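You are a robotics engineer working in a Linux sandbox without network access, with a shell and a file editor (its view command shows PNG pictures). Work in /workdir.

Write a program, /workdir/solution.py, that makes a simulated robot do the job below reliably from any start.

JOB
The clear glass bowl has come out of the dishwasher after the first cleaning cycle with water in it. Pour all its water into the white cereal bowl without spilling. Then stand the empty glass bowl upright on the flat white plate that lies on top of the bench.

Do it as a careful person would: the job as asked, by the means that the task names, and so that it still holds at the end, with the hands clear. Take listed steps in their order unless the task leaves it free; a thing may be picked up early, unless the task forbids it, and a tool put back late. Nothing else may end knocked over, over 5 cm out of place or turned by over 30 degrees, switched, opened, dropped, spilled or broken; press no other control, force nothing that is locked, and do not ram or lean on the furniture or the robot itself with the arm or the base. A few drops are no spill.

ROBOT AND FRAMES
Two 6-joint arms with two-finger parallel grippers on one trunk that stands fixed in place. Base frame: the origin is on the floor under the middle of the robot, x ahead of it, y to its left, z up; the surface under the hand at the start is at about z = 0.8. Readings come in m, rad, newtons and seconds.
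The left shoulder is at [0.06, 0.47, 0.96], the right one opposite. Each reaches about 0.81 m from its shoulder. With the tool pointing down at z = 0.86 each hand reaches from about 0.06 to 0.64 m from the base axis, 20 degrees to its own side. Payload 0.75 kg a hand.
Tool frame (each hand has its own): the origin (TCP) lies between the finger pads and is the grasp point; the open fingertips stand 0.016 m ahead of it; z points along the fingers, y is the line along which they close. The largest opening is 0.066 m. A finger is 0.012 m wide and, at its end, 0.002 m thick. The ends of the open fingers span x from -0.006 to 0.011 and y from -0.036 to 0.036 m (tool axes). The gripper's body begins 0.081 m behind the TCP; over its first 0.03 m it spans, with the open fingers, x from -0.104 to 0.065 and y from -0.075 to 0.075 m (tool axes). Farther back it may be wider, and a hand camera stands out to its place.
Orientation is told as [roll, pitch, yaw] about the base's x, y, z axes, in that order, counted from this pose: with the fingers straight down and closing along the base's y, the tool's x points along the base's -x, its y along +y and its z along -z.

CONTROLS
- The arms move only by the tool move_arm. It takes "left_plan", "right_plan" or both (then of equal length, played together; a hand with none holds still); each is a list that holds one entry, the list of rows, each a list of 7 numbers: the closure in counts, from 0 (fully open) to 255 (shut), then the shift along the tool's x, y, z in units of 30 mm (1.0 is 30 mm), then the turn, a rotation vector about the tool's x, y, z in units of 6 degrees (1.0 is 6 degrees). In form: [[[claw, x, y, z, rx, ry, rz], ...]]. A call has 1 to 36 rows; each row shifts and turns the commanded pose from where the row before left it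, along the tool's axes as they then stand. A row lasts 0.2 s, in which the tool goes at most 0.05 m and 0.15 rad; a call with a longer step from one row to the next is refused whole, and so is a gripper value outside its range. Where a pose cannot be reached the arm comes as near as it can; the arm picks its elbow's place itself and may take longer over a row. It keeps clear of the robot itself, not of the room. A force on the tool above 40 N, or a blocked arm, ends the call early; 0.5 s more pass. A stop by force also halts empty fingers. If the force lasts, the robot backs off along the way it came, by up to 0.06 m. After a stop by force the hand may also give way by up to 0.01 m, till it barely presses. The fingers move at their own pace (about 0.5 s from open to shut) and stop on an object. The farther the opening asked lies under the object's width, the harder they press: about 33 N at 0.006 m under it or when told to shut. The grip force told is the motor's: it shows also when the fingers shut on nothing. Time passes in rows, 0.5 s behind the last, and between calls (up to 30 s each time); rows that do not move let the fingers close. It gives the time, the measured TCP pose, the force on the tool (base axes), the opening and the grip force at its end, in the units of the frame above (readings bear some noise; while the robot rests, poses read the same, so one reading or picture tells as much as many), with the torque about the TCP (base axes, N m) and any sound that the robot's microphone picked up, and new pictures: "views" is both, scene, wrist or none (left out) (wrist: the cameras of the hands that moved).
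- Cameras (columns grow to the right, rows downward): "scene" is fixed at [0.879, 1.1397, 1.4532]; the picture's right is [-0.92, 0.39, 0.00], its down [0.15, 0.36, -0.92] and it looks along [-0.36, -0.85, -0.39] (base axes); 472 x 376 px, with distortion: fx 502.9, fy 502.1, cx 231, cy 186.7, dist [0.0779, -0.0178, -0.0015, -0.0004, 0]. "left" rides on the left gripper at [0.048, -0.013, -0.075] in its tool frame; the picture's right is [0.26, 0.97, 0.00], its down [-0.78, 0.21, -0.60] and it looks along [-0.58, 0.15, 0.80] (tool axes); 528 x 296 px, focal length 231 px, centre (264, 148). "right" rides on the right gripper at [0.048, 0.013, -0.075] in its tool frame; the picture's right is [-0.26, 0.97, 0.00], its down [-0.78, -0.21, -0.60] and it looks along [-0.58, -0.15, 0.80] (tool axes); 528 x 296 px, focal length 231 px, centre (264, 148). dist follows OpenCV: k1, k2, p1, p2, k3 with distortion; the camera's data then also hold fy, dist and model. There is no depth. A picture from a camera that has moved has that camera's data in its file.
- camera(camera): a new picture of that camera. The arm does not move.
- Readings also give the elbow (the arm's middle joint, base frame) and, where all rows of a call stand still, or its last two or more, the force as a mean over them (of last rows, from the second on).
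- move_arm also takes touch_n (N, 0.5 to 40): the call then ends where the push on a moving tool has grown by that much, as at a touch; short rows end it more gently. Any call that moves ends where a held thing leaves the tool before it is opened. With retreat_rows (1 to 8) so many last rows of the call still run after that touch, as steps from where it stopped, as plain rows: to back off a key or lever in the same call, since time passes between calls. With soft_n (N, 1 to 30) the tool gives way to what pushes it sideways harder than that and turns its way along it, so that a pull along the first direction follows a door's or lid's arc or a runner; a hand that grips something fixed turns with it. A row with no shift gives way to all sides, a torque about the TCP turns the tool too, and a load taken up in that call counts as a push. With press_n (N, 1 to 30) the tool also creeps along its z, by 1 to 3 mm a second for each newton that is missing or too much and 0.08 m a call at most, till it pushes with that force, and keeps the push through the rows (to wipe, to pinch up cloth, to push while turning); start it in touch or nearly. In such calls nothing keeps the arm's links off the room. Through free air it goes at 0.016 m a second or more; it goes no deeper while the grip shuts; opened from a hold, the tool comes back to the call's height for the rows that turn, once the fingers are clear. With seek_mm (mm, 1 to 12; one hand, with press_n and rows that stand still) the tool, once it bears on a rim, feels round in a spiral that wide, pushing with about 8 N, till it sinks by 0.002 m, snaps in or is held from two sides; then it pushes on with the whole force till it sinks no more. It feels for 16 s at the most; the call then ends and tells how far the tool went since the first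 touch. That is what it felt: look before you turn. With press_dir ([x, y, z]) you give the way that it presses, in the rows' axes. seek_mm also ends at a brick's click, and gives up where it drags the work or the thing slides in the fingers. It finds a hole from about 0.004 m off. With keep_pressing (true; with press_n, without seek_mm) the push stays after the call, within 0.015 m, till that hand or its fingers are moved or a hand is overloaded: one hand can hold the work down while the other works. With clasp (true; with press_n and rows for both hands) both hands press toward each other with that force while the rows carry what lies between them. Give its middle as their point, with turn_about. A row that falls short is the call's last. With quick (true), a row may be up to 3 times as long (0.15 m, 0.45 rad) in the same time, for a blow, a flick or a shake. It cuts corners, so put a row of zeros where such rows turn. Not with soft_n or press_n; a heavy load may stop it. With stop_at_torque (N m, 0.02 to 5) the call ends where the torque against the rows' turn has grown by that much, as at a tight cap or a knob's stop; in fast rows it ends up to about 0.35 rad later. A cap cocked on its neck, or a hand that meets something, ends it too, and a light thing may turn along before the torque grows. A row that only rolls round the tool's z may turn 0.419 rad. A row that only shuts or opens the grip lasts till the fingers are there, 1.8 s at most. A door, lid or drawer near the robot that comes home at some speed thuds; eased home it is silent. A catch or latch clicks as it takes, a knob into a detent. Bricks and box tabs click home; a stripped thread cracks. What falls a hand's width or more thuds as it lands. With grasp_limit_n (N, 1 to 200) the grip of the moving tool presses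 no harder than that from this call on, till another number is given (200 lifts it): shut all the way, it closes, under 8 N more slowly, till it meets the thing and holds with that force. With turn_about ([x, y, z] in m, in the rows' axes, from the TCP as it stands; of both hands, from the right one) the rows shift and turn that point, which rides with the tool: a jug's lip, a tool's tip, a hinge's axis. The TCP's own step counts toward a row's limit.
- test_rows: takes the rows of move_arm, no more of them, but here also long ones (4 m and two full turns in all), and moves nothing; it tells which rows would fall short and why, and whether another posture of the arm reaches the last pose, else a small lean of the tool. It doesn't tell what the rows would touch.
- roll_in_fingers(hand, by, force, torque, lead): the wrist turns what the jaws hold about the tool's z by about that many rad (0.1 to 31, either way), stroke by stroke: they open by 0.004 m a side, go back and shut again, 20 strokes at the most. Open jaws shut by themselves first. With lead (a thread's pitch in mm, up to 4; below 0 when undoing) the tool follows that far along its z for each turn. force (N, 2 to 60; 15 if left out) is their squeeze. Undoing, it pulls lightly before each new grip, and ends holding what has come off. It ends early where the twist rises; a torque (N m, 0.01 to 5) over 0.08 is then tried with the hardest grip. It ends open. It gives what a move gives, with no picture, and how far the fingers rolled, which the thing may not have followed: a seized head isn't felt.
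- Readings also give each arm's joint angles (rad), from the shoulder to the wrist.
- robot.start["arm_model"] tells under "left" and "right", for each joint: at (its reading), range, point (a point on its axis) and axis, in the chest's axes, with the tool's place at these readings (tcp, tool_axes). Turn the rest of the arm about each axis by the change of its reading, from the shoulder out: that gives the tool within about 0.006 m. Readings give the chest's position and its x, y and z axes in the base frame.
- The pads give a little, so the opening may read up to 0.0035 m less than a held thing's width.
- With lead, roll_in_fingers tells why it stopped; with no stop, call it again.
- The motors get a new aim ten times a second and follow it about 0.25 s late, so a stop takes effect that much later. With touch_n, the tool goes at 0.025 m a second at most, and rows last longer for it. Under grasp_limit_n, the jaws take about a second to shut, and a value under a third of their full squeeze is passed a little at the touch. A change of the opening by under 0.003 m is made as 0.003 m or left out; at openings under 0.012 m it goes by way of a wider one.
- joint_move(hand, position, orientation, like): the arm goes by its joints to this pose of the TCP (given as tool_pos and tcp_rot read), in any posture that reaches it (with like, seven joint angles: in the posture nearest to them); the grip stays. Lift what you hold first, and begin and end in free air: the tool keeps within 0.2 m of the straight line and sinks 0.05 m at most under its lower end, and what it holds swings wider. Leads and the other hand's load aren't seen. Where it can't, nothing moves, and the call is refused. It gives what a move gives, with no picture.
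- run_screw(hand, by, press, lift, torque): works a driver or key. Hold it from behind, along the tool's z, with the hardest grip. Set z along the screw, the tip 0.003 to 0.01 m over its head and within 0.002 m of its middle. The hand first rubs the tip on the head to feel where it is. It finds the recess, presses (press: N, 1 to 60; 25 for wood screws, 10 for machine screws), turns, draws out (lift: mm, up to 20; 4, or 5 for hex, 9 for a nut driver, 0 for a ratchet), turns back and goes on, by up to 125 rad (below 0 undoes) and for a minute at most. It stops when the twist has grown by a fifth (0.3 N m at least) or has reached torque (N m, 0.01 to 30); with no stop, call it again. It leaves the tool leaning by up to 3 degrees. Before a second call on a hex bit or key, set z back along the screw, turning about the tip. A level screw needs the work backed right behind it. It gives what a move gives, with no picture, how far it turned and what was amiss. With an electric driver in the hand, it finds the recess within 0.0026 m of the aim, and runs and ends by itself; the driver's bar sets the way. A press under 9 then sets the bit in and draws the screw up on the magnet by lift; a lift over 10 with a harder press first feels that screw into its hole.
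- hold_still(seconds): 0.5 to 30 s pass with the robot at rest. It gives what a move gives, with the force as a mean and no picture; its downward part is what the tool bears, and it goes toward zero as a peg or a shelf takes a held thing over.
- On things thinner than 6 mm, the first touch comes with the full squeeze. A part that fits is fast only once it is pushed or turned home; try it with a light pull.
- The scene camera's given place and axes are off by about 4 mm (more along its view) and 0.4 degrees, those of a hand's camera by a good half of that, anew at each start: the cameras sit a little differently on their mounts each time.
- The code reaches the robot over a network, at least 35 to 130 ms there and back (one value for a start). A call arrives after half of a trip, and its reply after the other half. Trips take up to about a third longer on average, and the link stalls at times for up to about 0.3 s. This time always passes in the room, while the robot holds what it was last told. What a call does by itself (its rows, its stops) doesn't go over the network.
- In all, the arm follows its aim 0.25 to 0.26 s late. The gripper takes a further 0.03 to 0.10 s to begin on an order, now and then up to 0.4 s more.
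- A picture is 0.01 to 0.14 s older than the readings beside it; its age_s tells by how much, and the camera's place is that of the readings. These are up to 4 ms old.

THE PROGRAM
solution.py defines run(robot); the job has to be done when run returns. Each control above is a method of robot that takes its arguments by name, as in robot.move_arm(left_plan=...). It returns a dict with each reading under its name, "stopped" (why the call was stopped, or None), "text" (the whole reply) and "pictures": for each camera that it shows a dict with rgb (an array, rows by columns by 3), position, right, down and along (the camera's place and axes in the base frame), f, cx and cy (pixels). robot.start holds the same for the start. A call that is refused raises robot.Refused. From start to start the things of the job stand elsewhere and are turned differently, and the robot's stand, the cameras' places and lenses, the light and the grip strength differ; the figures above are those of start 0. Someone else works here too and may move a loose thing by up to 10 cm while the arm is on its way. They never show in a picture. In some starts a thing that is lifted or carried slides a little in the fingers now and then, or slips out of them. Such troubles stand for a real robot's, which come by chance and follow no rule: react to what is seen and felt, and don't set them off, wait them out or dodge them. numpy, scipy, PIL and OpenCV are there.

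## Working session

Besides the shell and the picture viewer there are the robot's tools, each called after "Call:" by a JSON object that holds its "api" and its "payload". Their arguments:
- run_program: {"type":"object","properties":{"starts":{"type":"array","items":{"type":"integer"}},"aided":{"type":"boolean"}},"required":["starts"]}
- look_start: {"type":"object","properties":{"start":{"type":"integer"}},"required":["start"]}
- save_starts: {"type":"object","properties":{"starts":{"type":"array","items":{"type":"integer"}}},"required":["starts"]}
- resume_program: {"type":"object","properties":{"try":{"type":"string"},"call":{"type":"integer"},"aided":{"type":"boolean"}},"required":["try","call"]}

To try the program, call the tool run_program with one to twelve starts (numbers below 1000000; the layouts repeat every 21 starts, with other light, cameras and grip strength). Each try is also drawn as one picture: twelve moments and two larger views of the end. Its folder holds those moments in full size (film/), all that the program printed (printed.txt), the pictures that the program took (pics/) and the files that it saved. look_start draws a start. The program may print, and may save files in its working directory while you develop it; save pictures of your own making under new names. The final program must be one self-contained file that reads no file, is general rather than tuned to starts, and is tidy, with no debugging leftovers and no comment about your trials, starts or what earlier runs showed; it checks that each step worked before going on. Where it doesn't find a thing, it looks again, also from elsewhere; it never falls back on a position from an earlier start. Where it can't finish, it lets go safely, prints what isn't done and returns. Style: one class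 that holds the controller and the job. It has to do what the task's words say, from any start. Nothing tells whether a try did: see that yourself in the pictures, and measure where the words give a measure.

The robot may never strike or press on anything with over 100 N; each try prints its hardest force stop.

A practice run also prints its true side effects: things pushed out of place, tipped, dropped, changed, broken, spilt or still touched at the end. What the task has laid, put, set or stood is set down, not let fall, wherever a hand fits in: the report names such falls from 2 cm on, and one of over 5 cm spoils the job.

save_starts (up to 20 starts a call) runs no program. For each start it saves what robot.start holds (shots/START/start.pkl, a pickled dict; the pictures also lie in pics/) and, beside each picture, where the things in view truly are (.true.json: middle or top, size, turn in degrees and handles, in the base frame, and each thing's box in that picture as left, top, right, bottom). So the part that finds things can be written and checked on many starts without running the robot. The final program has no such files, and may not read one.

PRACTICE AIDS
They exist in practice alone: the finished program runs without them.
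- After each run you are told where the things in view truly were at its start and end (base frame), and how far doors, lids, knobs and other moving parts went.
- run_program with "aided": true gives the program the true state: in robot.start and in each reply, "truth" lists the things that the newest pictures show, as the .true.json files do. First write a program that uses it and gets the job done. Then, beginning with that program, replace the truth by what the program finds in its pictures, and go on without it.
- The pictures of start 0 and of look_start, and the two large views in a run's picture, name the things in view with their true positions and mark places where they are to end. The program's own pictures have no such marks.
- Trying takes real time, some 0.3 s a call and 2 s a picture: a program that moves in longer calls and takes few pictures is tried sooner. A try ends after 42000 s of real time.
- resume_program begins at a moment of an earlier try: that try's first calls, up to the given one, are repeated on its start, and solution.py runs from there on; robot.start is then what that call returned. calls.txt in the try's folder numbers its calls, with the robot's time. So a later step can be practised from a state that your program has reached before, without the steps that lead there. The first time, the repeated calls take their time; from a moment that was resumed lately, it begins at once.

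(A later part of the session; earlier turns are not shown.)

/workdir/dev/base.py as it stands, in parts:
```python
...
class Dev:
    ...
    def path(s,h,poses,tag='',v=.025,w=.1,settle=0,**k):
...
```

Call:
{"api": "run_program", "payload": {"starts": [1061,1062,1063,1064,1065,1066,1067,1068,1069,1070,1071,1072], "aided": false}}

```text
start 1061: the program ran to its end; ended at 178 s after 82 calls; force stops 7, the hardest at 40 N; side effects: none; picture: runs/032_start1061/film.png
truly, at the start (base frame, m): glass bowl middle [0.579, 0.0, 0.84], turned -90.0 degrees; used cereal bowl middle [0.489, 0.191, 0.834], turned 2.0 degrees; side plate middle [0.527, -0.243, 0.81], turned 88.0 degrees
truly, at the end (base frame, m): glass bowl middle [0.529, -0.248, 0.846], turned 179.0 degrees; used cereal bowl middle [0.484, 0.201, 0.834], turned 0.0 degrees; side plate middle [0.527, -0.243, 0.81], turned 88.0 degrees; used mug middle [0.4, -0.468, 0.847], turned -90.0 degrees
truly, parts that move: kitchen scale tare button slides from 0 (shut) to 2 (open) mm: -0 at the start, -0 to -0 on the way, -0 at the end; right bench drawer slides from 0 (shut) to 420 (open) mm: 0 at the start, 0 to 0 on the way, 0 at the end; left bench drawer slides from 0 (shut) to 420 (open) mm: 0 at the start, 0 to 0 on the way, 0 at the end

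start 1062: the program ran to its end; ended at 97 s after 43 calls; force stops 0; side effects: none; picture: runs/032_start1062/film.png
truly, at the start (base frame, m): glass bowl middle [0.342, -0.05, 0.84], turned -90.0 degrees; used cereal bowl middle [0.401, 0.143, 0.834], turned -73.0 degrees; side plate middle [0.478, -0.288, 0.81], turned 80.0 degrees; used mug middle [0.35, -0.518, 0.847], turned -90.0 degrees
truly, at the end (base frame, m): glass bowl middle [0.479, -0.295, 0.846], turned 168.0 degrees; used cereal bowl middle [0.401, 0.143, 0.834], turned -73.0 degrees; side plate middle [0.478, -0.288, 0.81], turned 80.0 degrees; used mug middle [0.35, -0.518, 0.847], turned -90.0 degrees
truly, parts that move: right bench drawer slides from 0 (shut) to 420 (open) mm: 0 at the start, 0 to 0 on the way, 0 at the end; kitchen scale tare button slides from 0 (shut) to 2 (open) mm: -0 at the start, -0 to -0 on the way, -0 at the end

start 1063: the program ran to its end; ended at 93 s after 42 calls; force stops 0; side effects: none; picture: runs/032_start1063/film.png
truly, at the start (base frame, m): glass bowl middle [0.486, 0.07, 0.84], turned 157.0 degrees; used cereal bowl middle [0.466, 0.298, 0.834], turned 174.0 degrees; side plate middle [0.429, -0.297, 0.81], turned -143.0 degrees
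truly, at the end (base frame, m): glass bowl middle [0.426, -0.283, 0.846], turned 18.0 degrees; used cereal bowl middle [0.466, 0.298, 0.834], turned 174.0 degrees; side plate middle [0.429, -0.297, 0.81], turned -143.0 degrees; used mug middle [0.4, -0.518, 0.847], turned -90.0 degrees
truly, parts that move: kitchen scale tare button slides from 0 (shut) to 2 (open) mm: -0 at the start, -0 to -0 on the way, -0 at the end

start 1064: the program ran to its end; ended at 91 s after 42 calls; force stops 0; side effects: none; picture: runs/032_start1064/film.png
truly, at the start (base frame, m): glass bowl middle [0.53, 0.134, 0.84], turned -90.0 degrees; used cereal bowl middle [0.443, 0.384, 0.834], turned -5.0 degrees; side plate middle [0.533, -0.148, 0.81], turned -9.0 degrees
truly, at the end (base frame, m): glass bowl middle [0.523, -0.15, 0.846], turned 145.0 degrees; used cereal bowl middle [0.443, 0.384, 0.834], turned -5.0 degrees; side plate middle [0.533, -0.148, 0.81], turned -9.0 degrees; used mug middle [0.45, -0.518, 0.847], turned -90.0 degrees
truly, parts that move: left bench drawer slides from 0 (shut) to 420 (open) mm: 0 at the start, 0 to 0 on the way, 0 at the end; right bench drawer slides from 0 (shut) to 420 (open) mm: 0 at the start, 0 to 0 on the way, 0 at the end

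start 1065: the program ran to its end; ended at 290 s after 192 calls; force stops 0; side effects: none; picture: runs/032_start1065/film.png
truly, at the start (base frame, m): glass bowl middle [0.387, 0.106, 0.84], turned -35.0 degrees; used cereal bowl middle [0.368, 0.337, 0.834], turned -8.0 degrees; side plate middle [0.42, -0.248, 0.81], turned -155.0 degrees
truly, at the end (base frame, m): glass bowl middle [0.307, 0.139, 0.84], turned 126.0 degrees; used cereal bowl middle [0.368, 0.337, 0.834], turned -8.0 degrees; side plate middle [0.42, -0.248, 0.81], turned -155.0 degrees; used mug middle [0.35, -0.568, 0.847], turned -90.0 degrees
truly, parts that move: left bench drawer slides from 0 (shut) to 420 (open) mm: 0 at the start, 0 to 0 on the way, 0 at the end
Not done: pour the water into the cereal bowl; stand the glass bowl on the plate. Reason: the glass bowl could not be emptied.

start 1066: the program ran to its end; ended at 103 s after 52 calls; force stops 0; side effects: none; picture: runs/032_start1066/film.png
truly, at the start (base frame, m): glass bowl middle [0.479, 0.038, 0.84], turned -177.0 degrees; used cereal bowl middle [0.482, 0.239, 0.834], turned 60.0 degrees; side plate middle [0.505, -0.2, 0.81], turned 114.0 degrees
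truly, at the end (base frame, m): glass bowl middle [0.499, -0.195, 0.846], turned 88.0 degrees; used cereal bowl middle [0.482, 0.239, 0.834], turned 61.0 degrees; side plate middle [0.505, -0.2, 0.81], turned 114.0 degrees; used mug middle [0.4, -0.518, 0.847], turned -90.0 degrees
truly, parts that move: right bench drawer slides from 0 (shut) to 420 (open) mm: 0 at the start, 0 to 0 on the way, 0 at the end; kitchen scale tare button slides from 0 (shut) to 2 (open) mm: -0 at the start, -0 to -0 on the way, -0 at the end

start 1067: the program ran to its end; ended at 92 s after 41 calls; force stops 0; side effects: none; picture: runs/032_start1067/film.png
truly, at the start (base frame, m): glass bowl middle [0.414, 0.006, 0.84], turned 170.0 degrees; used cereal bowl middle [0.347, 0.22, 0.834], turned -53.0 degrees; side plate middle [0.434, -0.305, 0.81], turned 96.0 degrees
truly, at the end (base frame, m): glass bowl middle [0.433, -0.312, 0.846], turned 70.0 degrees; used cereal bowl middle [0.347, 0.22, 0.834], turned -53.0 degrees; side plate middle [0.434, -0.305, 0.81], turned 96.0 degrees; used mug middle [0.35, -0.518, 0.847], turned -90.0 degrees
truly, parts that move: right bench drawer slides from 0 (shut) to 420 (open) mm: 0 at the start, 0 to 0 on the way, 0 at the end; kitchen scale tare button slides from 0 (shut) to 2 (open) mm: -0 at the start, -0 to -0 on the way, -0 at the end

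start 1068: the program ran to its end; ended at 98 s after 43 calls; force stops 0; side effects: none; picture: runs/032_start1068/film.png
truly, at the start (base frame, m): glass bowl middle [0.412, -0.026, 0.84], turned 149.0 degrees; used cereal bowl middle [0.391, 0.194, 0.834], turned -70.0 degrees; side plate middle [0.447, -0.346, 0.81], turned -118.0 degrees
truly, at the end (base frame, m): glass bowl middle [0.453, -0.344, 0.846], turned 15.0 degrees; used cereal bowl middle [0.391, 0.194, 0.834], turned -70.0 degrees; side plate middle [0.447, -0.346, 0.81], turned -118.0 degrees; used mug middle [0.4, -0.568, 0.847], turned -90.0 degrees
truly, parts that move: left bench drawer slides from 0 (shut) to 420 (open) mm: 0 at the start, 0 to 0 on the way, 0 at the end; right bench drawer slides from 0 (shut) to 420 (open) mm: 0 at the start, 0 to 0 on the way, 0 at the end; kitchen scale tare button slides from 0 (shut) to 2 (open) mm: -0 at the start, -0 to -0 on the way, -0 at the end

start 1069: the program ran to its end; ended at 94 s after 44 calls; force stops 0; side effects: none; picture: runs/032_start1069/film.png
truly, at the start (base frame, m): glass bowl middle [0.323, -0.024, 0.84], turned -146.0 degrees; used cereal bowl middle [0.425, 0.214, 0.834], turned 41.0 degrees; side plate middle [0.367, -0.339, 0.81], turned 93.0 degrees; used mug middle [0.35, -0.518, 0.847], turned -90.0 degrees
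truly, at the end (base frame, m): glass bowl middle [0.378, -0.362, 0.846], turned 71.0 degrees; used cereal bowl middle [0.425, 0.214, 0.834], turned 41.0 degrees; side plate middle [0.367, -0.339, 0.81], turned 93.0 degrees; used mug middle [0.35, -0.518, 0.847], turned -90.0 degrees
truly, parts that move: left bench drawer slides from 0 (shut) to 420 (open) mm: 0 at the start, 0 to 0 on the way, 0 at the end; right bench drawer slides from 0 (shut) to 420 (open) mm: 0 at the start, 0 to 0 on the way, 0 at the end; kitchen scale tare button slides from 0 (shut) to 2 (open) mm: -0 at the start, -0 to -0 on the way, -0 at the end

start 1070: the program ran to its end; ended at 152 s after 66 calls; force stops 0; side effects: none; picture: runs/032_start1070/film.png
truly, at the start (base frame, m): glass bowl middle [0.43, -0.177, 0.84], turned -90.0 degrees; used cereal bowl middle [0.316, 0.045, 0.834], turned -105.0 degrees; side plate middle [0.462, -0.384, 0.81], turned -4.0 degrees; used mug middle [0.35, -0.568, 0.847], turned -90.0 degrees; measuring cup middle [0.574, 0.457, 0.828], turned -125.0 degrees
truly, at the end (base frame, m): glass bowl middle [0.46, -0.394, 0.846], turned 137.0 degrees; used cereal bowl middle [0.316, 0.045, 0.834], turned -105.0 degrees; side plate middle [0.462, -0.384, 0.81], turned -4.0 degrees; used mug middle [0.35, -0.568, 0.847], turned -90.0 degrees
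truly, parts that move: kitchen scale tare button slides from 0 (shut) to 2 (open) mm: -0 at the start, -0 to -0 on the way, -0 at the end

start 1071: the program ran to its end; ended at 104 s after 52 calls; force stops 0; side effects: none; picture: runs/032_start1071/film.png
truly, at the start (base frame, m): glass bowl middle [0.366, 0.075, 0.84], turned 41.0 degrees; used cereal bowl middle [0.498, 0.305, 0.834], turned -93.0 degrees; side plate middle [0.507, -0.241, 0.81], turned -47.0 degrees
truly, at the end (base frame, m): glass bowl middle [0.503, -0.251, 0.846], turned -114.0 degrees; used cereal bowl middle [0.498, 0.305, 0.834], turned -93.0 degrees; side plate middle [0.507, -0.241, 0.81], turned -47.0 degrees; used mug middle [0.4, -0.468, 0.847], turned -90.0 degrees
truly, parts that move: right bench drawer slides from 0 (shut) to 420 (open) mm: 0 at the start, 0 to 0 on the way, 0 at the end; kitchen scale tare button slides from 0 (shut) to 2 (open) mm: -0 at the start, -0 to -0 on the way, -0 at the end

start 1072: the program ran to its end; ended at 98 s after 43 calls; force stops 0; side effects: none; picture: runs/032_start1072/film.png
truly, at the start (base frame, m): glass bowl middle [0.372, -0.08, 0.84], turned 175.0 degrees; used cereal bowl middle [0.351, 0.141, 0.834], turned 162.0 degrees; side plate middle [0.394, -0.338, 0.81], turned 50.0 degrees; measuring cup middle [0.624, 0.457, 0.828], turned -125.0 degrees; used mug middle [0.4, -0.568, 0.847], turned -90.0 degrees
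truly, at the end (base frame, m): glass bowl middle [0.4, -0.329, 0.846], turned 63.0 degrees; used cereal bowl middle [0.351, 0.141, 0.834], turned 162.0 degrees; side plate middle [0.394, -0.338, 0.81], turned 50.0 degrees; used mug middle [0.4, -0.568, 0.847], turned -90.0 degrees
truly, parts that move: left bench drawer slides from 0 (shut) to 420 (open) mm: 0 at the start, 0 to 0 on the way, 0 at the end; right bench drawer slides from 0 (shut) to 420 (open) mm: 0 at the start, 0 to 0 on the way, 0 at the end; kitchen scale tare button slides from 0 (shut) to 2 (open) mm: -0 at the start, -0 to -0 on the way, -0 at the end
```

```bash
cd /workdir; cmp solution.py dev/main.py && echo same; cat > dev/mont.py <<'E'
import cv2,glob,numpy as np,os,sys
def mont(files,out,cols=5,w=330):
    ims=[]
    for f in files:
        im=cv2.imread(f); h=int(w*296/528); im=cv2.resize(im,(w,h),interpolation=cv2.INTER_AREA)
        cv2.putText(im,os.path.basename(f)[:-4],(3,14),0,0.5,(0,255,255),1); ims.append(im)
    while len(ims)%cols: ims.append(np.zeros_like(ims[0]))
    cv2.imwrite(out,np.vstack([np.hstack(ims[i:i+cols]) for i in range(0,len(ims),cols)]))
if __name__=='__main__':
    d,a,b=sys.argv[1],int(sys.argv[2]),int(sys.argv[3])
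    fs=sorted(glob.glob(f'/workdir/runs/{d}/pics/*.png'))
    fs=[f for f in fs if a<=int(os.path.basename(f)[:3])<=b and ('scene' not in f or len(sys.argv)>5)]
    mont(fs,'/workdir/dev/'+sys.argv[4])
E
python3 dev/mont.py 032_start1065 9 110 m1.png; ls runs/032_start1065/pics | grep png | tr '\n' ' '; echo; cat runs/032_start1061/calls.txt | tr '\n' ';' | cut -c1-2500
```

```text
same
000_left.png 000_right.png 000_scene.png 002_right.png 003_right.png 006_left.png 007_left.png 008_scene.png 009_left.png 010_scene.png 011_left.png 012_left.png 013_left.png 018_left.png 020_left.png 020_scene.png 025_scene.png 026_left.png 027_left.png 028_left.png 033_left.png 034_left.png 034_scene.png 039_scene.png 040_left.png 041_left.png 042_left.png 047_left.png 052_scene.png 053_left.png 054_left.png 055_left.png 060_left.png 061_left.png 061_scene.png 066_scene.png 067_left.png 068_left.png 069_left.png 074_left.png 075_left.png 075_scene.png 080_scene.png 081_left.png 082_left.png 083_left.png 088_left.png 093_scene.png 094_left.png 095_left.png 096_left.png 101_left.png 102_left.png 102_scene.png 106_scene.png 107_left.png 108_left.png 109_left.png 114_left.png 115_left.png 115_scene.png 119_scene.png 120_left.png 121_left.png 122_left.png 127_left.png 131_scene.png 132_left.png 133_left.png 134_left.png 138_left.png 140_left.png 140_scene.png 144_scene.png 145_left.png 146_left.png 147_left.png 150_left.png 155_scene.png 156_left.png 157_left.png 158_left.png 161_left.png 162_left.png 162_scene.png 163_left.png 163_scene.png 164_left.png 168_scene.png 169_left.png 170_left.png 171_left.png 174_left.png 179_scene.png 180_left.png 181_left.png 182_left.png 185_left.png 190_scene.png 191_left.png 192_left.png 193_left.png 196_left.png 197_left.png 197_scene.png 198_left.png 198_scene.png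 199_left.png 203_scene.png 204_left.png 205_left.png 206_left.png 209_left.png 
1 1.8 s move_arm;2 3.2 s move_arm;3 5.2 s move_arm;4 6.7 s move_arm;5 8.9 s move_arm;6 11.0 s move_arm;7 11.1 s camera;8 15.1 s move_arm;9 15.2 s camera;10 19.3 s move_arm;11 21.0 s move_arm;12 21.9 s move_arm;13 24.0 s move_arm;14 25.2 s move_arm;15 26.9 s move_arm;16 28.1 s move_arm;17 29.3 s move_arm;18 30.6 s move_arm;19 31.9 s move_arm;20 33.2 s move_arm;21 34.4 s move_arm;22 35.8 s move_arm;23 39.0 s move_arm;24 42.1 s move_arm;25 45.4 s move_arm;26 48.5 s move_arm;27 49.6 s move_arm;28 51.9 s move_arm;29 52.0 s camera;30 53.9 s move_arm;31 55.6 s move_arm;32 56.5 s move_arm;33 58.6 s move_arm;34 59.4 s move_arm;35 60.8 s move_arm;36 62.5 s move_arm;37 64.4 s move_arm;38 67.1 s move_arm;39 75.0 s move_arm;40 77.0 s move_arm;41 82.5 s move_arm;42 84.7 s move_arm;43 86.9 s move_arm;44 88.1 s move_arm;45 90.3 s move_arm;46 91.8 s move_arm;47 95.3 s move_arm;48 97.3 s move_arm;49 97.5 s camera;50 103.0 s move_arm;51 104.8 s move_arm;52 107.3 s move_arm;53 108.8 s move_arm;54 116.7 s move_arm;55 117.7 s move_arm;56 120.0 s move_arm;57 121.8 s move_arm;58 125.0 s move_arm;59 126.5 s move_arm;60 128.3 s move_arm;61 130.2 s move_arm;62 133.2 s move_arm;63 135.5 s move_arm;64 137.3 s move_arm;65 140.6 s move_arm;66 142.0 s move_arm;67 143.9 s move_arm;68 144.0 s camera;69 146.8 s move_arm;70 154.6 s move_arm;71 156.1 s move_arm;72 157.0 s move_arm;73 159.1 s move_arm;74 160.3 s move_arm;75 161.9 s move_arm;76 167.5 s move_arm;77 170.2 s move_arm;78 171.5 s move_arm;79 173.7 s move_arm;80 175.1 s move_arm;81 175.2 s camera;82 178.3 s move_arm;
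```

View /workdir/dev/m1.png

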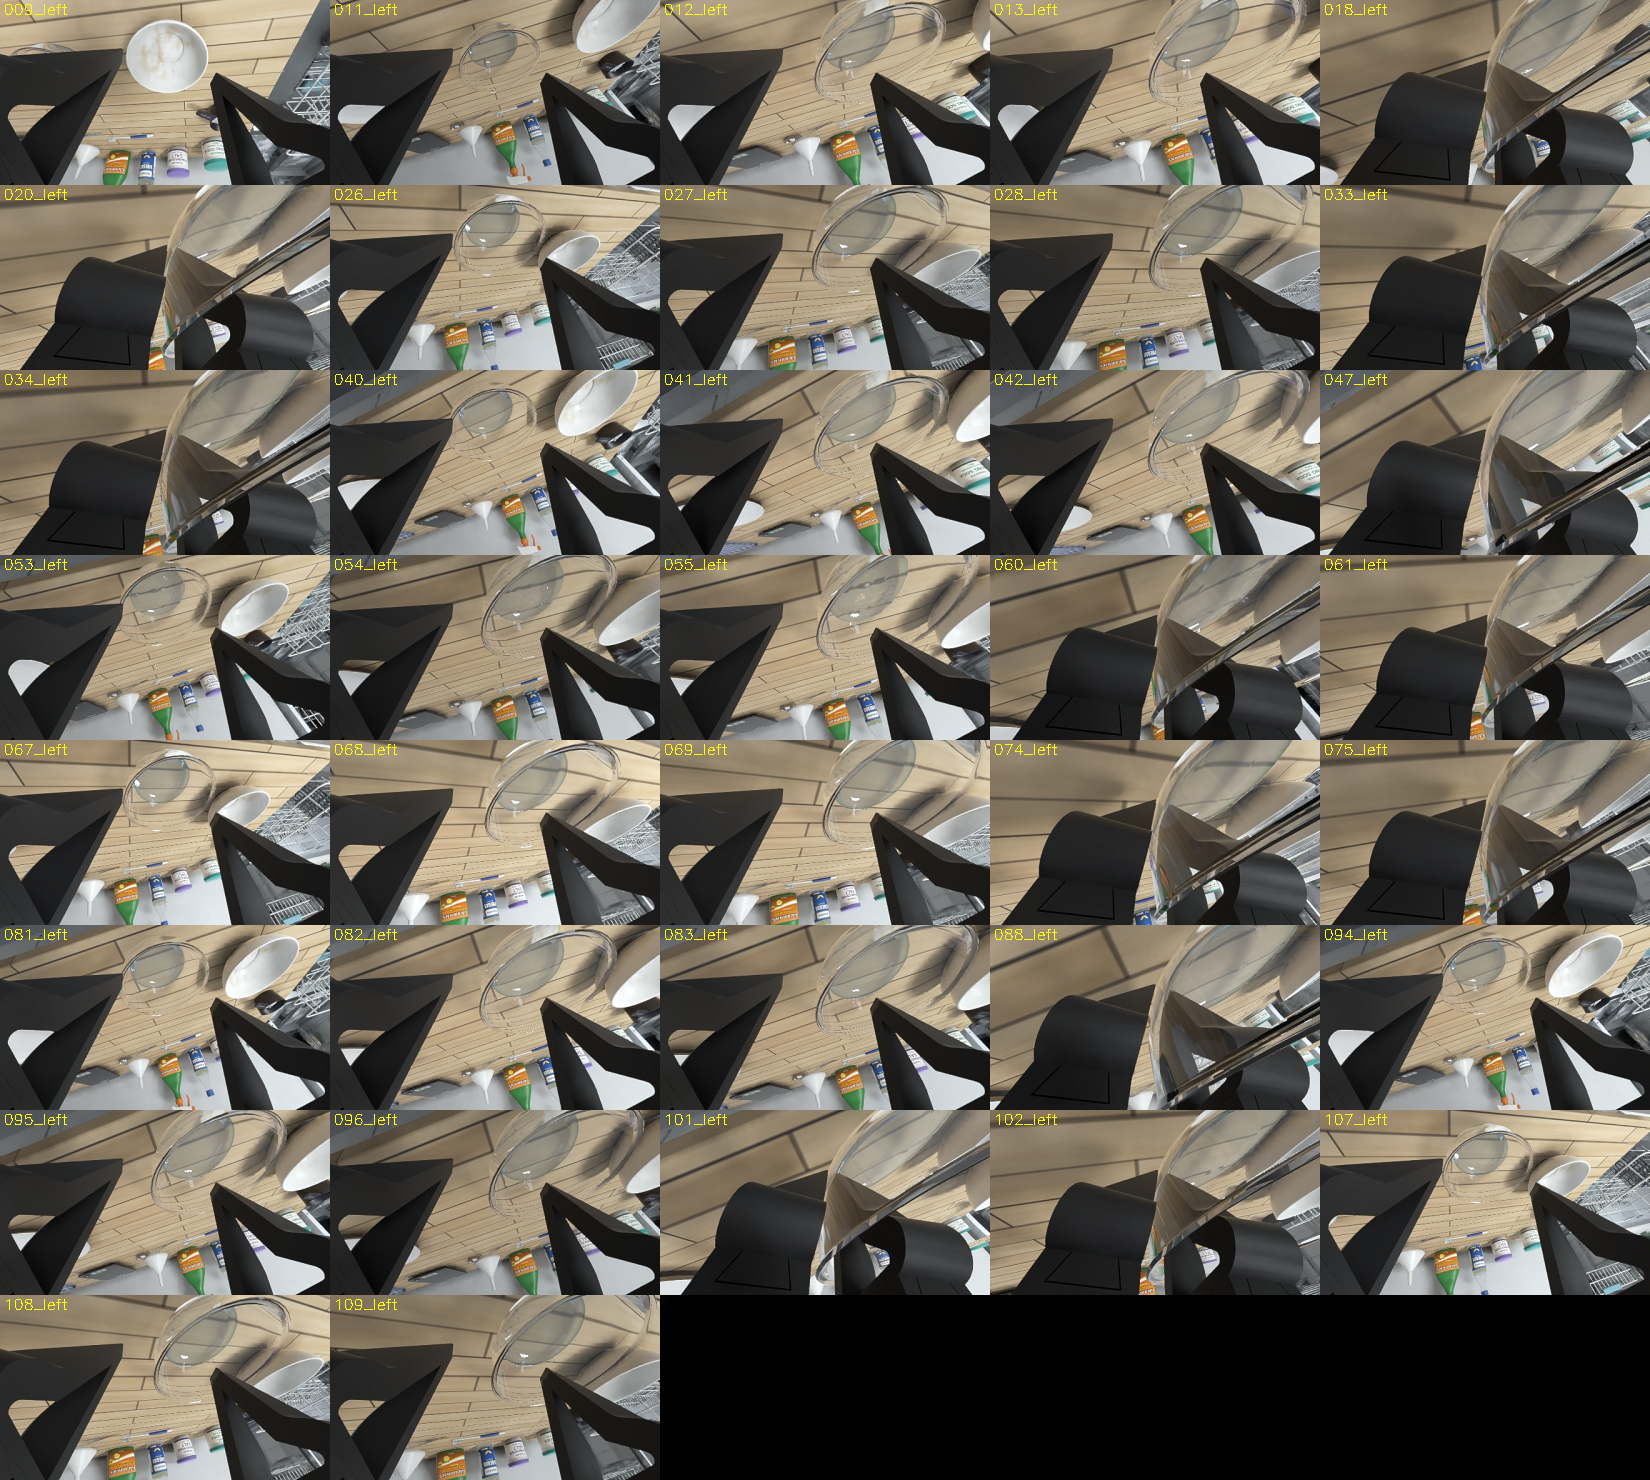

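```bash
cd /workdir; cat dev/build.sh; ls dev; cat dev/show.sh; for f in dev/trace*.py dev/aid*.py dev/debug*.py; do [ -f $f ] && { echo "## $f"; cat $f; }; done
```

```text
#!/bin/sh
cd /workdir/dev
sed 's/^\(        \)self.slide = np.clip(slide, 0, SLIDE_UNKNOWN).*/&; self._dbg = np.round([slide*1000, np.degrees(swing), np.degrees(hang), match], 2)/' main.py | cat - recorder.py trace.py > ../solution.py
aided.py
aided2.py
base.py
build.sh
cache.pkl
cache.py
data.py
ed.py
end.png
endcheck.py
exp1.py
g0.png
kin.py
logs.py
m0.png
m1.png
m1052.png
m1057.png
main.py
main_028.py
main_029.py
main_031.py
merit.png
mkpour.py
mont.py
motion.py
o.png
o2.png
out.txt
p1.py
p10.py
p11.py
p2.py
p3.py
p4.py
p5.py
p6.py
p7.py
p8.py
p9.py
recorder.py
s1052.py
s1052b.py
see.py
show.sh
slips.py
smaps.pkl
smargin.py
starts.pkl
sumry.py
t1.py
t10.py
t2.py
t3.py
t4.py
t5.py
t6.py
t7.py
t8.py
t9.py
trace.py
v1.py
viz.py
w0.png
#!/bin/sh
grep -E '^(> |< |    fit|    firm|  FOLLOW|  NOTE|END|Trace|  File|[A-Za-z]*Error)' /workdir/runs/$1/out.txt | sed 's/np.float64//g; s/array//g; s/  */ /g; s/\[ /[/g' | grep -v "^< survey \[{\|^> plan_pour\|^> free_spot\|^> has_\|^< set_down\|^< carry True\|has_moved False" | cut -c1-${2:-170} | head -${3:-200}
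## dev/trace.py

_NAMES={'glass':'glass bowl','cereal':'used cereal bowl','plate':'side plate'}
def run(robot):
    R=_Recorder(robot); say=R.say
    def true(n):
        t=R.truth.get(_NAMES[n]); return None if t is None else np.array(t['centre'][:2])
    def err(n,p):
        t=true(n); return '' if t is None else ((p-t)*1000).round()
    def inhand(j,h):
        t=R.truth.get('glass bowl'); p,A=j.pose(h)
        if t is None: return ''
        return 'ctr',t['centre'],'tilt',t.get('tilt'),'tool',(A.T@(np.array(t['centre'])-p)*1000).round()
    class J(Job):
        def fit(s,view,name,spot,span,*a):
            r=Job.fit(s,view,name,spot,span,*a)
            say('    fit',len(R.log)-1,'scene' if view['pivot'] is None else 'wrist',name,span,r[0],round(float(r[1]),2),'move',((r[0]-spot)*1000).round(),'err',err(name,r[0])); return r
        def is_firm(s,hand,*a):
            r=Job.is_firm(s,hand,*a)
            say('    firm',len(R.log)-1,hand,r,'slide',round(s.slide*1000),getattr(s,'_dbg',''),'w',s.state[hand+'_gripper_width'],s.state[hand+'_grasp_force'],'droop',((s.pose(hand)[0]-s.aim[hand][0])*1000).round(),*inhand(s,hand)); return r
        def follow(s,hand,*a,**k):
            r=Job.follow(s,hand,*a,**k)
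            if not r: say('  FOLLOW FAILED',len(R.log)-1,hand,s.state['stopped'],s.state[hand+'_ft_force'])
            return r
    def wrap(n):
        f=getattr(J,n)
        def g(s,*a,**k):
            b=[x for x in a if not isinstance(x,dict)]
            say('>',n,*[np.round(x,3) if not isinstance(x,(str,set,list)) else x for x in b],'t',s.state['time_s'])
            r=f(s,*a,**k)
            say('<',n,'' if isinstance(r,(dict,list)) or r is None else (round(r[0]),np.degrees(r[1]).round()) if n=='plan_pour' else r,*([(k,v,err(k,v)) for k,v in s.at.items()] if n in('survey','measure') else []))
            return r
        setattr(J,n,g)
    for n in 'survey measure has_moved has_water take carry pour set_down put_aside free_spot plan_pour'.split(): wrap(n)
    try:
        j=J(R); j.run(); say('END t',j.state['time_s'],'calls',len(R.log))
    except Exception:
        say(_traceback.format_exc()); raise
    finally: R.dump()
## dev/aided.py
def run(robot):
    R=_Recorder(robot); j=Job(R); say=R.say
    NAMES={'glass':'glass bowl','cereal':'used cereal bowl','plate':'side plate'}
    rng=np.random.default_rng(int(abs(robot.start['pictures']['scene']['position'][0])*1e4))
    def see(*names):
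        for n in names:
            new=np.array(R.truth[NAMES[n]]['centre'][:2])
            if n in j.at and n!='glass' and np.linalg.norm(new-j.at[n])>.005: say('MOVED',n,j.at[n],new,R.tag,j.state['time_s'])
            j.at[n]=new
    def inhand(h):
        t=R.truth['glass bowl']; p,A=j.pose(h)
        say('GLASS',R.tag,h,'t',j.state['time_s'],t['centre'],'tilt',t.get('tilt'),'tool',(A.T@(np.array(t['centre'])-p)*1000).round(),'w',j.state[h+'_gripper_width'],j.state[h+'_grasp_force'],'err',((p-j.aim[h][0])*1000).round())
        return (A.T@(np.array(t['centre'])-p))[2]
    def look(h,name,dist):
        T=j.foot(j.at[name],PROFILE[name][-1][1])+np.append(rng.normal(0,.008,2),0)
        e=bearing(T-j.shoulder[h]); best=None
        for pitch in (0,10,20,30):
            p,A=j.view_pose(h,T,about(2,e)@about(1,-np.radians(pitch))@TOOL_DOWN,dist)
            if j.margin(h,p,A)>15: break
        R.tag='look_'+name; j.travel(h,p,A,'wrist')
    def grasp(h,wanted):
        hold=j.hold(h)
        for it in range(3):
            see('glass'); g=j.at['glass']
            yaw,m=j.pick_yaw(h,hold,g,0,True,wanted); say('grasp',h,np.degrees(yaw).round(),m.round())
            P,A=j.tool(hold,j.foot(g),about(2,yaw)); j.claw[h]=OPEN
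            R.tag='near'; j.travel(h,*j.view_pose(h,j.foot(g,.079)+np.append(rng.normal(0,.008,2),0),A,.21),'wrist')
            R.tag='pre'; j.follow(h,P-.09*A[:,2]+np.append(rng.normal(0,.004,2),0),A,step=.025,views='wrist')
            see('glass')
            if np.linalg.norm(j.at['glass']-g)<.005: break
            say('MOVED glass',g,j.at['glass'],j.state['time_s'])
        j.claw[h]=AJAR; R.tag='down'
        j.follow(h,P-.07*A[:,2],A); j.follow(h,P,A,step=.012); j.correct(h,P)
        j.claw[h]=SHUT; R.tag='shut'; j.follow(h,*j.aim[h],rest=1,views='wrist'); inhand(h)
        R.tag='lift'; j.follow(h,j.aim[h][0]+.045*UP,A,step=.012,views='wrist'); inhand(h)
        return hold,yaw
    def put(h,hold,yaw,spot,height):
        yaw1,m=j.pick_yaw(h,hold,spot,height,False,yaw if not height else -np.pi/4*1.0); say('put',h,spot,np.degrees(yaw1).round(),m.round())
        R.tag='carry2'; j.carry(h,hold,j.at['glass'],yaw,spot,yaw1,'both'); inhand(h); see('plate','cereal')
        P,A=j.tool(hold,j.foot(spot,height),about(2,yaw1))
        R.tag='lower'; j.follow(h,P-.01*UP,A,step=.007); inhand(h); say('   F',j.state[h+'_ft_force'])
        j.claw[h]=LOOSE; R.tag='open'; j.follow(h,j.aim[h][0]+.006*UP,A,rest=2); say('   w',j.state[h+'_gripper_width'])
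        R.tag='away'; j.follow(h,P-.1*A[:,2]+.01*UP,A,step=.015); inhand(h)
        j.claw[h]=OPEN; R.tag='after'; j.travel(h,*j.view_pose(h,j.foot(spot,.079+height),A,.24),'both'); see('glass')
    def slid(h,z):
        if z>.045: say('ABORT slid'); raise StopIteration
    try:
        see(*NAMES)
        for y in (.1,.3):
            for h in ('left','right'):
                R.tag='scan'; yy=y if h=='left' else .4-y
                T=np.array([.44,yy*SIDE[h],.8]); A=about(2,-.3*SIDE[h])@TOOL_DOWN
                if h=='right' and y==.1 or h=='left' and y==.3: pass
            order=[('right',.3),('left',.1)] if y==.1 else [('left',.3),('right',.1)]
            for h,yy in order:
                j.travel(h,*j.view_pose(h,np.array([.44,yy*SIDE[h],.8]),about(2,-.3*SIDE[h])@TOOL_DOWN,.45),'wrist')
        see(*NAMES)
        R.tag='park'; j.park('right')
        look('left','cereal',.27); see(*NAMES)
        if j.grip_yaws('left',j.hold('left'),j.at['glass'],0,True)[1].max()<5:
            R.tag='park'; j.park('left')
            hold,yaw=grasp('right',0); put('right',hold,yaw,j.find_spot('right','left',hold),0)
            R.tag='park'; j.park('right')
        h='left'; m,plan=j.plan_pour(h,j.hold(h)); say('pour',m.round(),np.degrees(plan).round())
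        hold,yaw=grasp(h,plan[0]+plan[2]); slid(h,inhand(h))
        tilts=np.concatenate([45*ease(10),45+np.arange(1,15)*55/14])
        spots,B=j.pour_path(*plan,tilts); feet=j.glide(spots,B)+SAG*UP
        R.tag='stage'; j.carry(h,hold,j.at['glass'],yaw,spots[0],plan[0]+plan[2],'both'); slid(h,inhand(h)); see('cereal')
        R.tag='tilt'; j.follow(h,*j.tool(hold,feet[1:11],B[1:11]),views='both'); inhand(h); see('cereal')
        R.tag='pour'; j.follow(h,*j.tool(hold,feet[11:],B[11:]),rest=3,views='both'); inhand(h)
        tilts=100-100*ease(18); spots,B=j.pour_path(*plan,tilts); feet=j.glide(spots,B)+SAG*UP
        R.tag='back'; j.follow(h,*j.tool(hold,feet,B),views='wrist'); slid(h,inhand(h))
        spot=j.find_spot('left','right',hold); j.at['glass']=spots[-1]
        put(h,hold,plan[0]+plan[2],spot,0)
        R.tag='park'; j.park('left')
        h='right'; see('plate'); look(h,'plate',.32); see('plate')
        hold,yaw=grasp(h,0); slid(h,inhand(h)); see('plate')
        put(h,hold,yaw,j.at['plate'],PLATE_WELL)
        R.tag='park'; j.park(h,'scene')
        say('END',R.truth['glass bowl'],R.truth['side plate']['centre'])
    except StopIteration: pass
    finally: R.dump()
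## dev/aided2.py
def run(robot):
    R=_Recorder(robot); j=Job(R); say=R.say
    NAMES={'glass':'glass bowl','cereal':'used cereal bowl','plate':'side plate'}
    rng=np.random.default_rng(int(abs(robot.start['pictures']['scene']['position'][0])*1e4))
    def see(*names):
        for n in names:
            new=np.array(R.truth[NAMES[n]]['centre'][:2])
            if n in j.at and n!='glass' and np.linalg.norm(new-j.at[n])>.005: say('MOVED',n,j.at[n],new,R.tag,j.state['time_s'])
            j.at[n]=new
    def inhand(h):
        t=R.truth['glass bowl']; p,A=j.pose(h)
        say('GLASS',R.tag,h,'t',j.state['time_s'],t['centre'],'tilt',t.get('tilt'),'tool',(A.T@(np.array(t['centre'])-p)*1000).round(),'w',j.state[h+'_gripper_width'],j.state[h+'_grasp_force'],'err',((p-j.aim[h][0])*1000).round())
        return (A.T@(np.array(t['centre'])-p))[2]
    def look(h,name,dist):
        T=j.foot(j.at[name],PROFILE[name][-1][1])+np.append(rng.normal(0,.008,2),0)
        e=bearing(T-j.shoulder[h]); best=None
        for pitch in (0,10,20,30):
            p,A=j.view_pose(h,T,about(2,e)@about(1,-np.radians(pitch))@TOOL_DOWN,dist)
            if j.margin(h,p,A)>15: break
        R.tag='look_'+name; j.travel(h,p,A,'wrist')
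    def grasp(h,wanted):
        hold=j.hold(h)
        for it in range(3):
            see('glass'); g=j.at['glass']
            yaw,m=j.pick_yaw(h,hold,g,0,True,wanted); say('grasp',h,np.degrees(yaw).round(),m.round())
            P,A=j.tool(hold,j.foot(g),about(2,yaw)); j.claw[h]=OPEN
            R.tag='near'; j.travel(h,*j.view_pose(h,j.foot(g,.079)+np.append(rng.normal(0,.008,2),0),A,.21),'wrist')
            R.tag='pre'; j.follow(h,P-.09*A[:,2]+np.append(rng.normal(0,.004,2),0),A,step=.025,views='wrist')
            see('glass')
            if np.linalg.norm(j.at['glass']-g)<.005: break
            say('MOVED glass',g,j.at['glass'],j.state['time_s'])
        j.claw[h]=AJAR; R.tag='down'
        j.follow(h,P-.07*A[:,2],A); j.follow(h,P,A,step=.012); j.correct(h,P)
        j.claw[h]=SHUT; R.tag='shut'; j.follow(h,*j.aim[h],rest=1,views='wrist'); inhand(h)
        R.tag='lift'; j.follow(h,j.aim[h][0]+.045*UP,A,step=.012,views='wrist'); inhand(h)
        return hold,yaw
    def put(h,hold,yaw,spot,height):
        yaw1,m=j.pick_yaw(h,hold,spot,height,False,yaw if not height else -np.pi/4*1.0); say('put',h,spot,np.degrees(yaw1).round(),m.round())
        R.tag='carry2'; j.carry(h,hold,j.at['glass'],yaw,spot,yaw1,'both'); inhand(h); see('plate','cereal')
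        P,A=j.tool(hold,j.foot(spot,height),about(2,yaw1))
        R.tag='lower'; j.follow(h,P-.01*UP,A,step=.007); inhand(h); say('   F',j.state[h+'_ft_force'])
        j.claw[h]=LOOSE; R.tag='open'; j.follow(h,j.aim[h][0]+.006*UP,A,rest=2); say('   w',j.state[h+'_gripper_width'])
        R.tag='away'; j.follow(h,P-.1*A[:,2]+.01*UP,A,step=.015); inhand(h)
        j.claw[h]=OPEN; R.tag='after'; j.travel(h,*j.view_pose(h,j.foot(spot,.079+height),A,.24),'both'); see('glass')
    def slid(h,z):
        if z>.045: say('ABORT slid'); raise StopIteration
    try:
        see(*NAMES)
        R.tag='park'; j.park('right'); see(*NAMES)
        if j.grip_yaws('left',j.hold('left'),j.at['glass'],0,True)[1].max()<5:
            R.tag='park'; j.park('left')
            hold,yaw=grasp('right',0); put('right',hold,yaw,j.find_spot('right','left',hold),0)
            R.tag='park'; j.park('right')
        h='left'; m,plan=j.plan_pour(h,j.hold(h)); say('pour',m.round(),np.degrees(plan).round())
        hold,yaw=grasp(h,plan[0]+plan[2]); slid(h,inhand(h))
        tilts=np.concatenate([45*ease(10),45+np.arange(1,15)*55/14])
        OFF={0:(.04,0),2:(-.04,0),3:(0,.04),5:(.055,0),6:(0,-.055),8:(-.055,0),9:(.03,0),13:(0,.03)}
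        G={0:(.366,.075),2:(.368,.112),3:(.48,.085),5:(.467,-.023),6:(.43,-.017),8:(.446,.052),9:(.43,.031),13:(.486,.07)}
        k=min(G,key=lambda k:np.linalg.norm(j.at['glass']-G[k])); off=about(2,(plan[0]+plan[1])/2)[:2,:2]@OFF[k]; say('OFF',OFF[k])
        j.at['cereal']=j.at['cereal']+off
        spots,B=j.pour_path(*plan,tilts); feet=j.glide(spots,B)+SAG*UP
        R.tag='stage'; j.carry(h,hold,j.at['glass'],yaw,spots[0],plan[0]+plan[2],'both'); slid(h,inhand(h)); see('cereal')
        R.tag='tilt'; j.follow(h,*j.tool(hold,feet[1:11],B[1:11]),views='both'); inhand(h); see('cereal')
        R.tag='pour'; j.follow(h,*j.tool(hold,feet[11:18],B[11:18]),views='both'); inhand(h)
        R.tag='pour'; j.follow(h,*j.tool(hold,feet[18:],B[18:]),rest=3,views='both'); inhand(h); raise StopIteration
        tilts=100-100*ease(18); spots,B=j.pour_path(*plan,tilts); feet=j.glide(spots,B)+SAG*UP
        R.tag='back'; j.follow(h,*j.tool(hold,feet,B),views='wrist'); slid(h,inhand(h))
        spot=j.find_spot('left','right',hold); j.at['glass']=spots[-1]
        put(h,hold,plan[0]+plan[2],spot,0)
        R.tag='park'; j.park('left')
        h='right'; see('plate'); look(h,'plate',.32); see('plate')
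        hold,yaw=grasp(h,0); slid(h,inhand(h)); see('plate')
        put(h,hold,yaw,j.at['plate'],PLATE_WELL)
        R.tag='park'; j.park(h,'scene')
        say('END',R.truth['glass bowl'],R.truth['side plate']['centre'])
    except StopIteration: pass
    finally: R.dump()
```

```bash
cd /workdir; cp dev/main.py dev/main_032.py; sh dev/build.sh; wc -l solution.py
```

```text
767 solution.py
```

Call:
{"api": "run_program", "payload": {"starts": [1065,1061], "aided": true}}

```text
start 1065: the program ran to its end; ended at 240 s after 146 calls; force stops 0; side effects: none; picture: runs/033_start1065/film.png
truly, at the start (base frame, m): glass bowl middle [0.387, 0.106, 0.84], turned -35.0 degrees; used cereal bowl middle [0.368, 0.337, 0.834], turned -8.0 degrees; side plate middle [0.42, -0.248, 0.81], turned -155.0 degrees
truly, at the end (base frame, m): glass bowl middle [0.415, -0.242, 0.846], turned -71.0 degrees; used cereal bowl middle [0.368, 0.337, 0.834], turned -8.0 degrees; side plate middle [0.42, -0.248, 0.81], turned -155.0 degrees; used mug middle [0.35, -0.568, 0.847], turned -90.0 degrees
truly, parts that move: left bench drawer slides from 0 (shut) to 420 (open) mm: 0 at the start, 0 to 0 on the way, 0 at the end; right bench drawer slides from 0 (shut) to 420 (open) mm: 0 at the start, 0 to 0 on the way, 0 at the end

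start 1061: the program ran to its end; ended at 105 s after 50 calls; force stops 7, the hardest at 40 N; side effects: none; picture: runs/033_start1061/film.png
truly, at the start (base frame, m): glass bowl middle [0.579, 0.0, 0.84], turned -90.0 degrees; used cereal bowl middle [0.489, 0.191, 0.834], turned 2.0 degrees; side plate middle [0.527, -0.243, 0.81], turned 88.0 degrees
truly, at the end (base frame, m): glass bowl middle [0.53, -0.246, 0.846], turned -149.0 degrees; used cereal bowl middle [0.483, 0.201, 0.834], turned 0.0 degrees; side plate middle [0.527, -0.243, 0.81], turned 88.0 degrees; used mug middle [0.4, -0.468, 0.847], turned -90.0 degrees
truly, parts that move: kitchen scale tare button slides from 0 (shut) to 2 (open) mm: -0 at the start, -0 to -0 on the way, -0 at the end; right bench drawer slides from 0 (shut) to 420 (open) mm: 0 at the start, 0 to 0 on the way, 0 at the end
```

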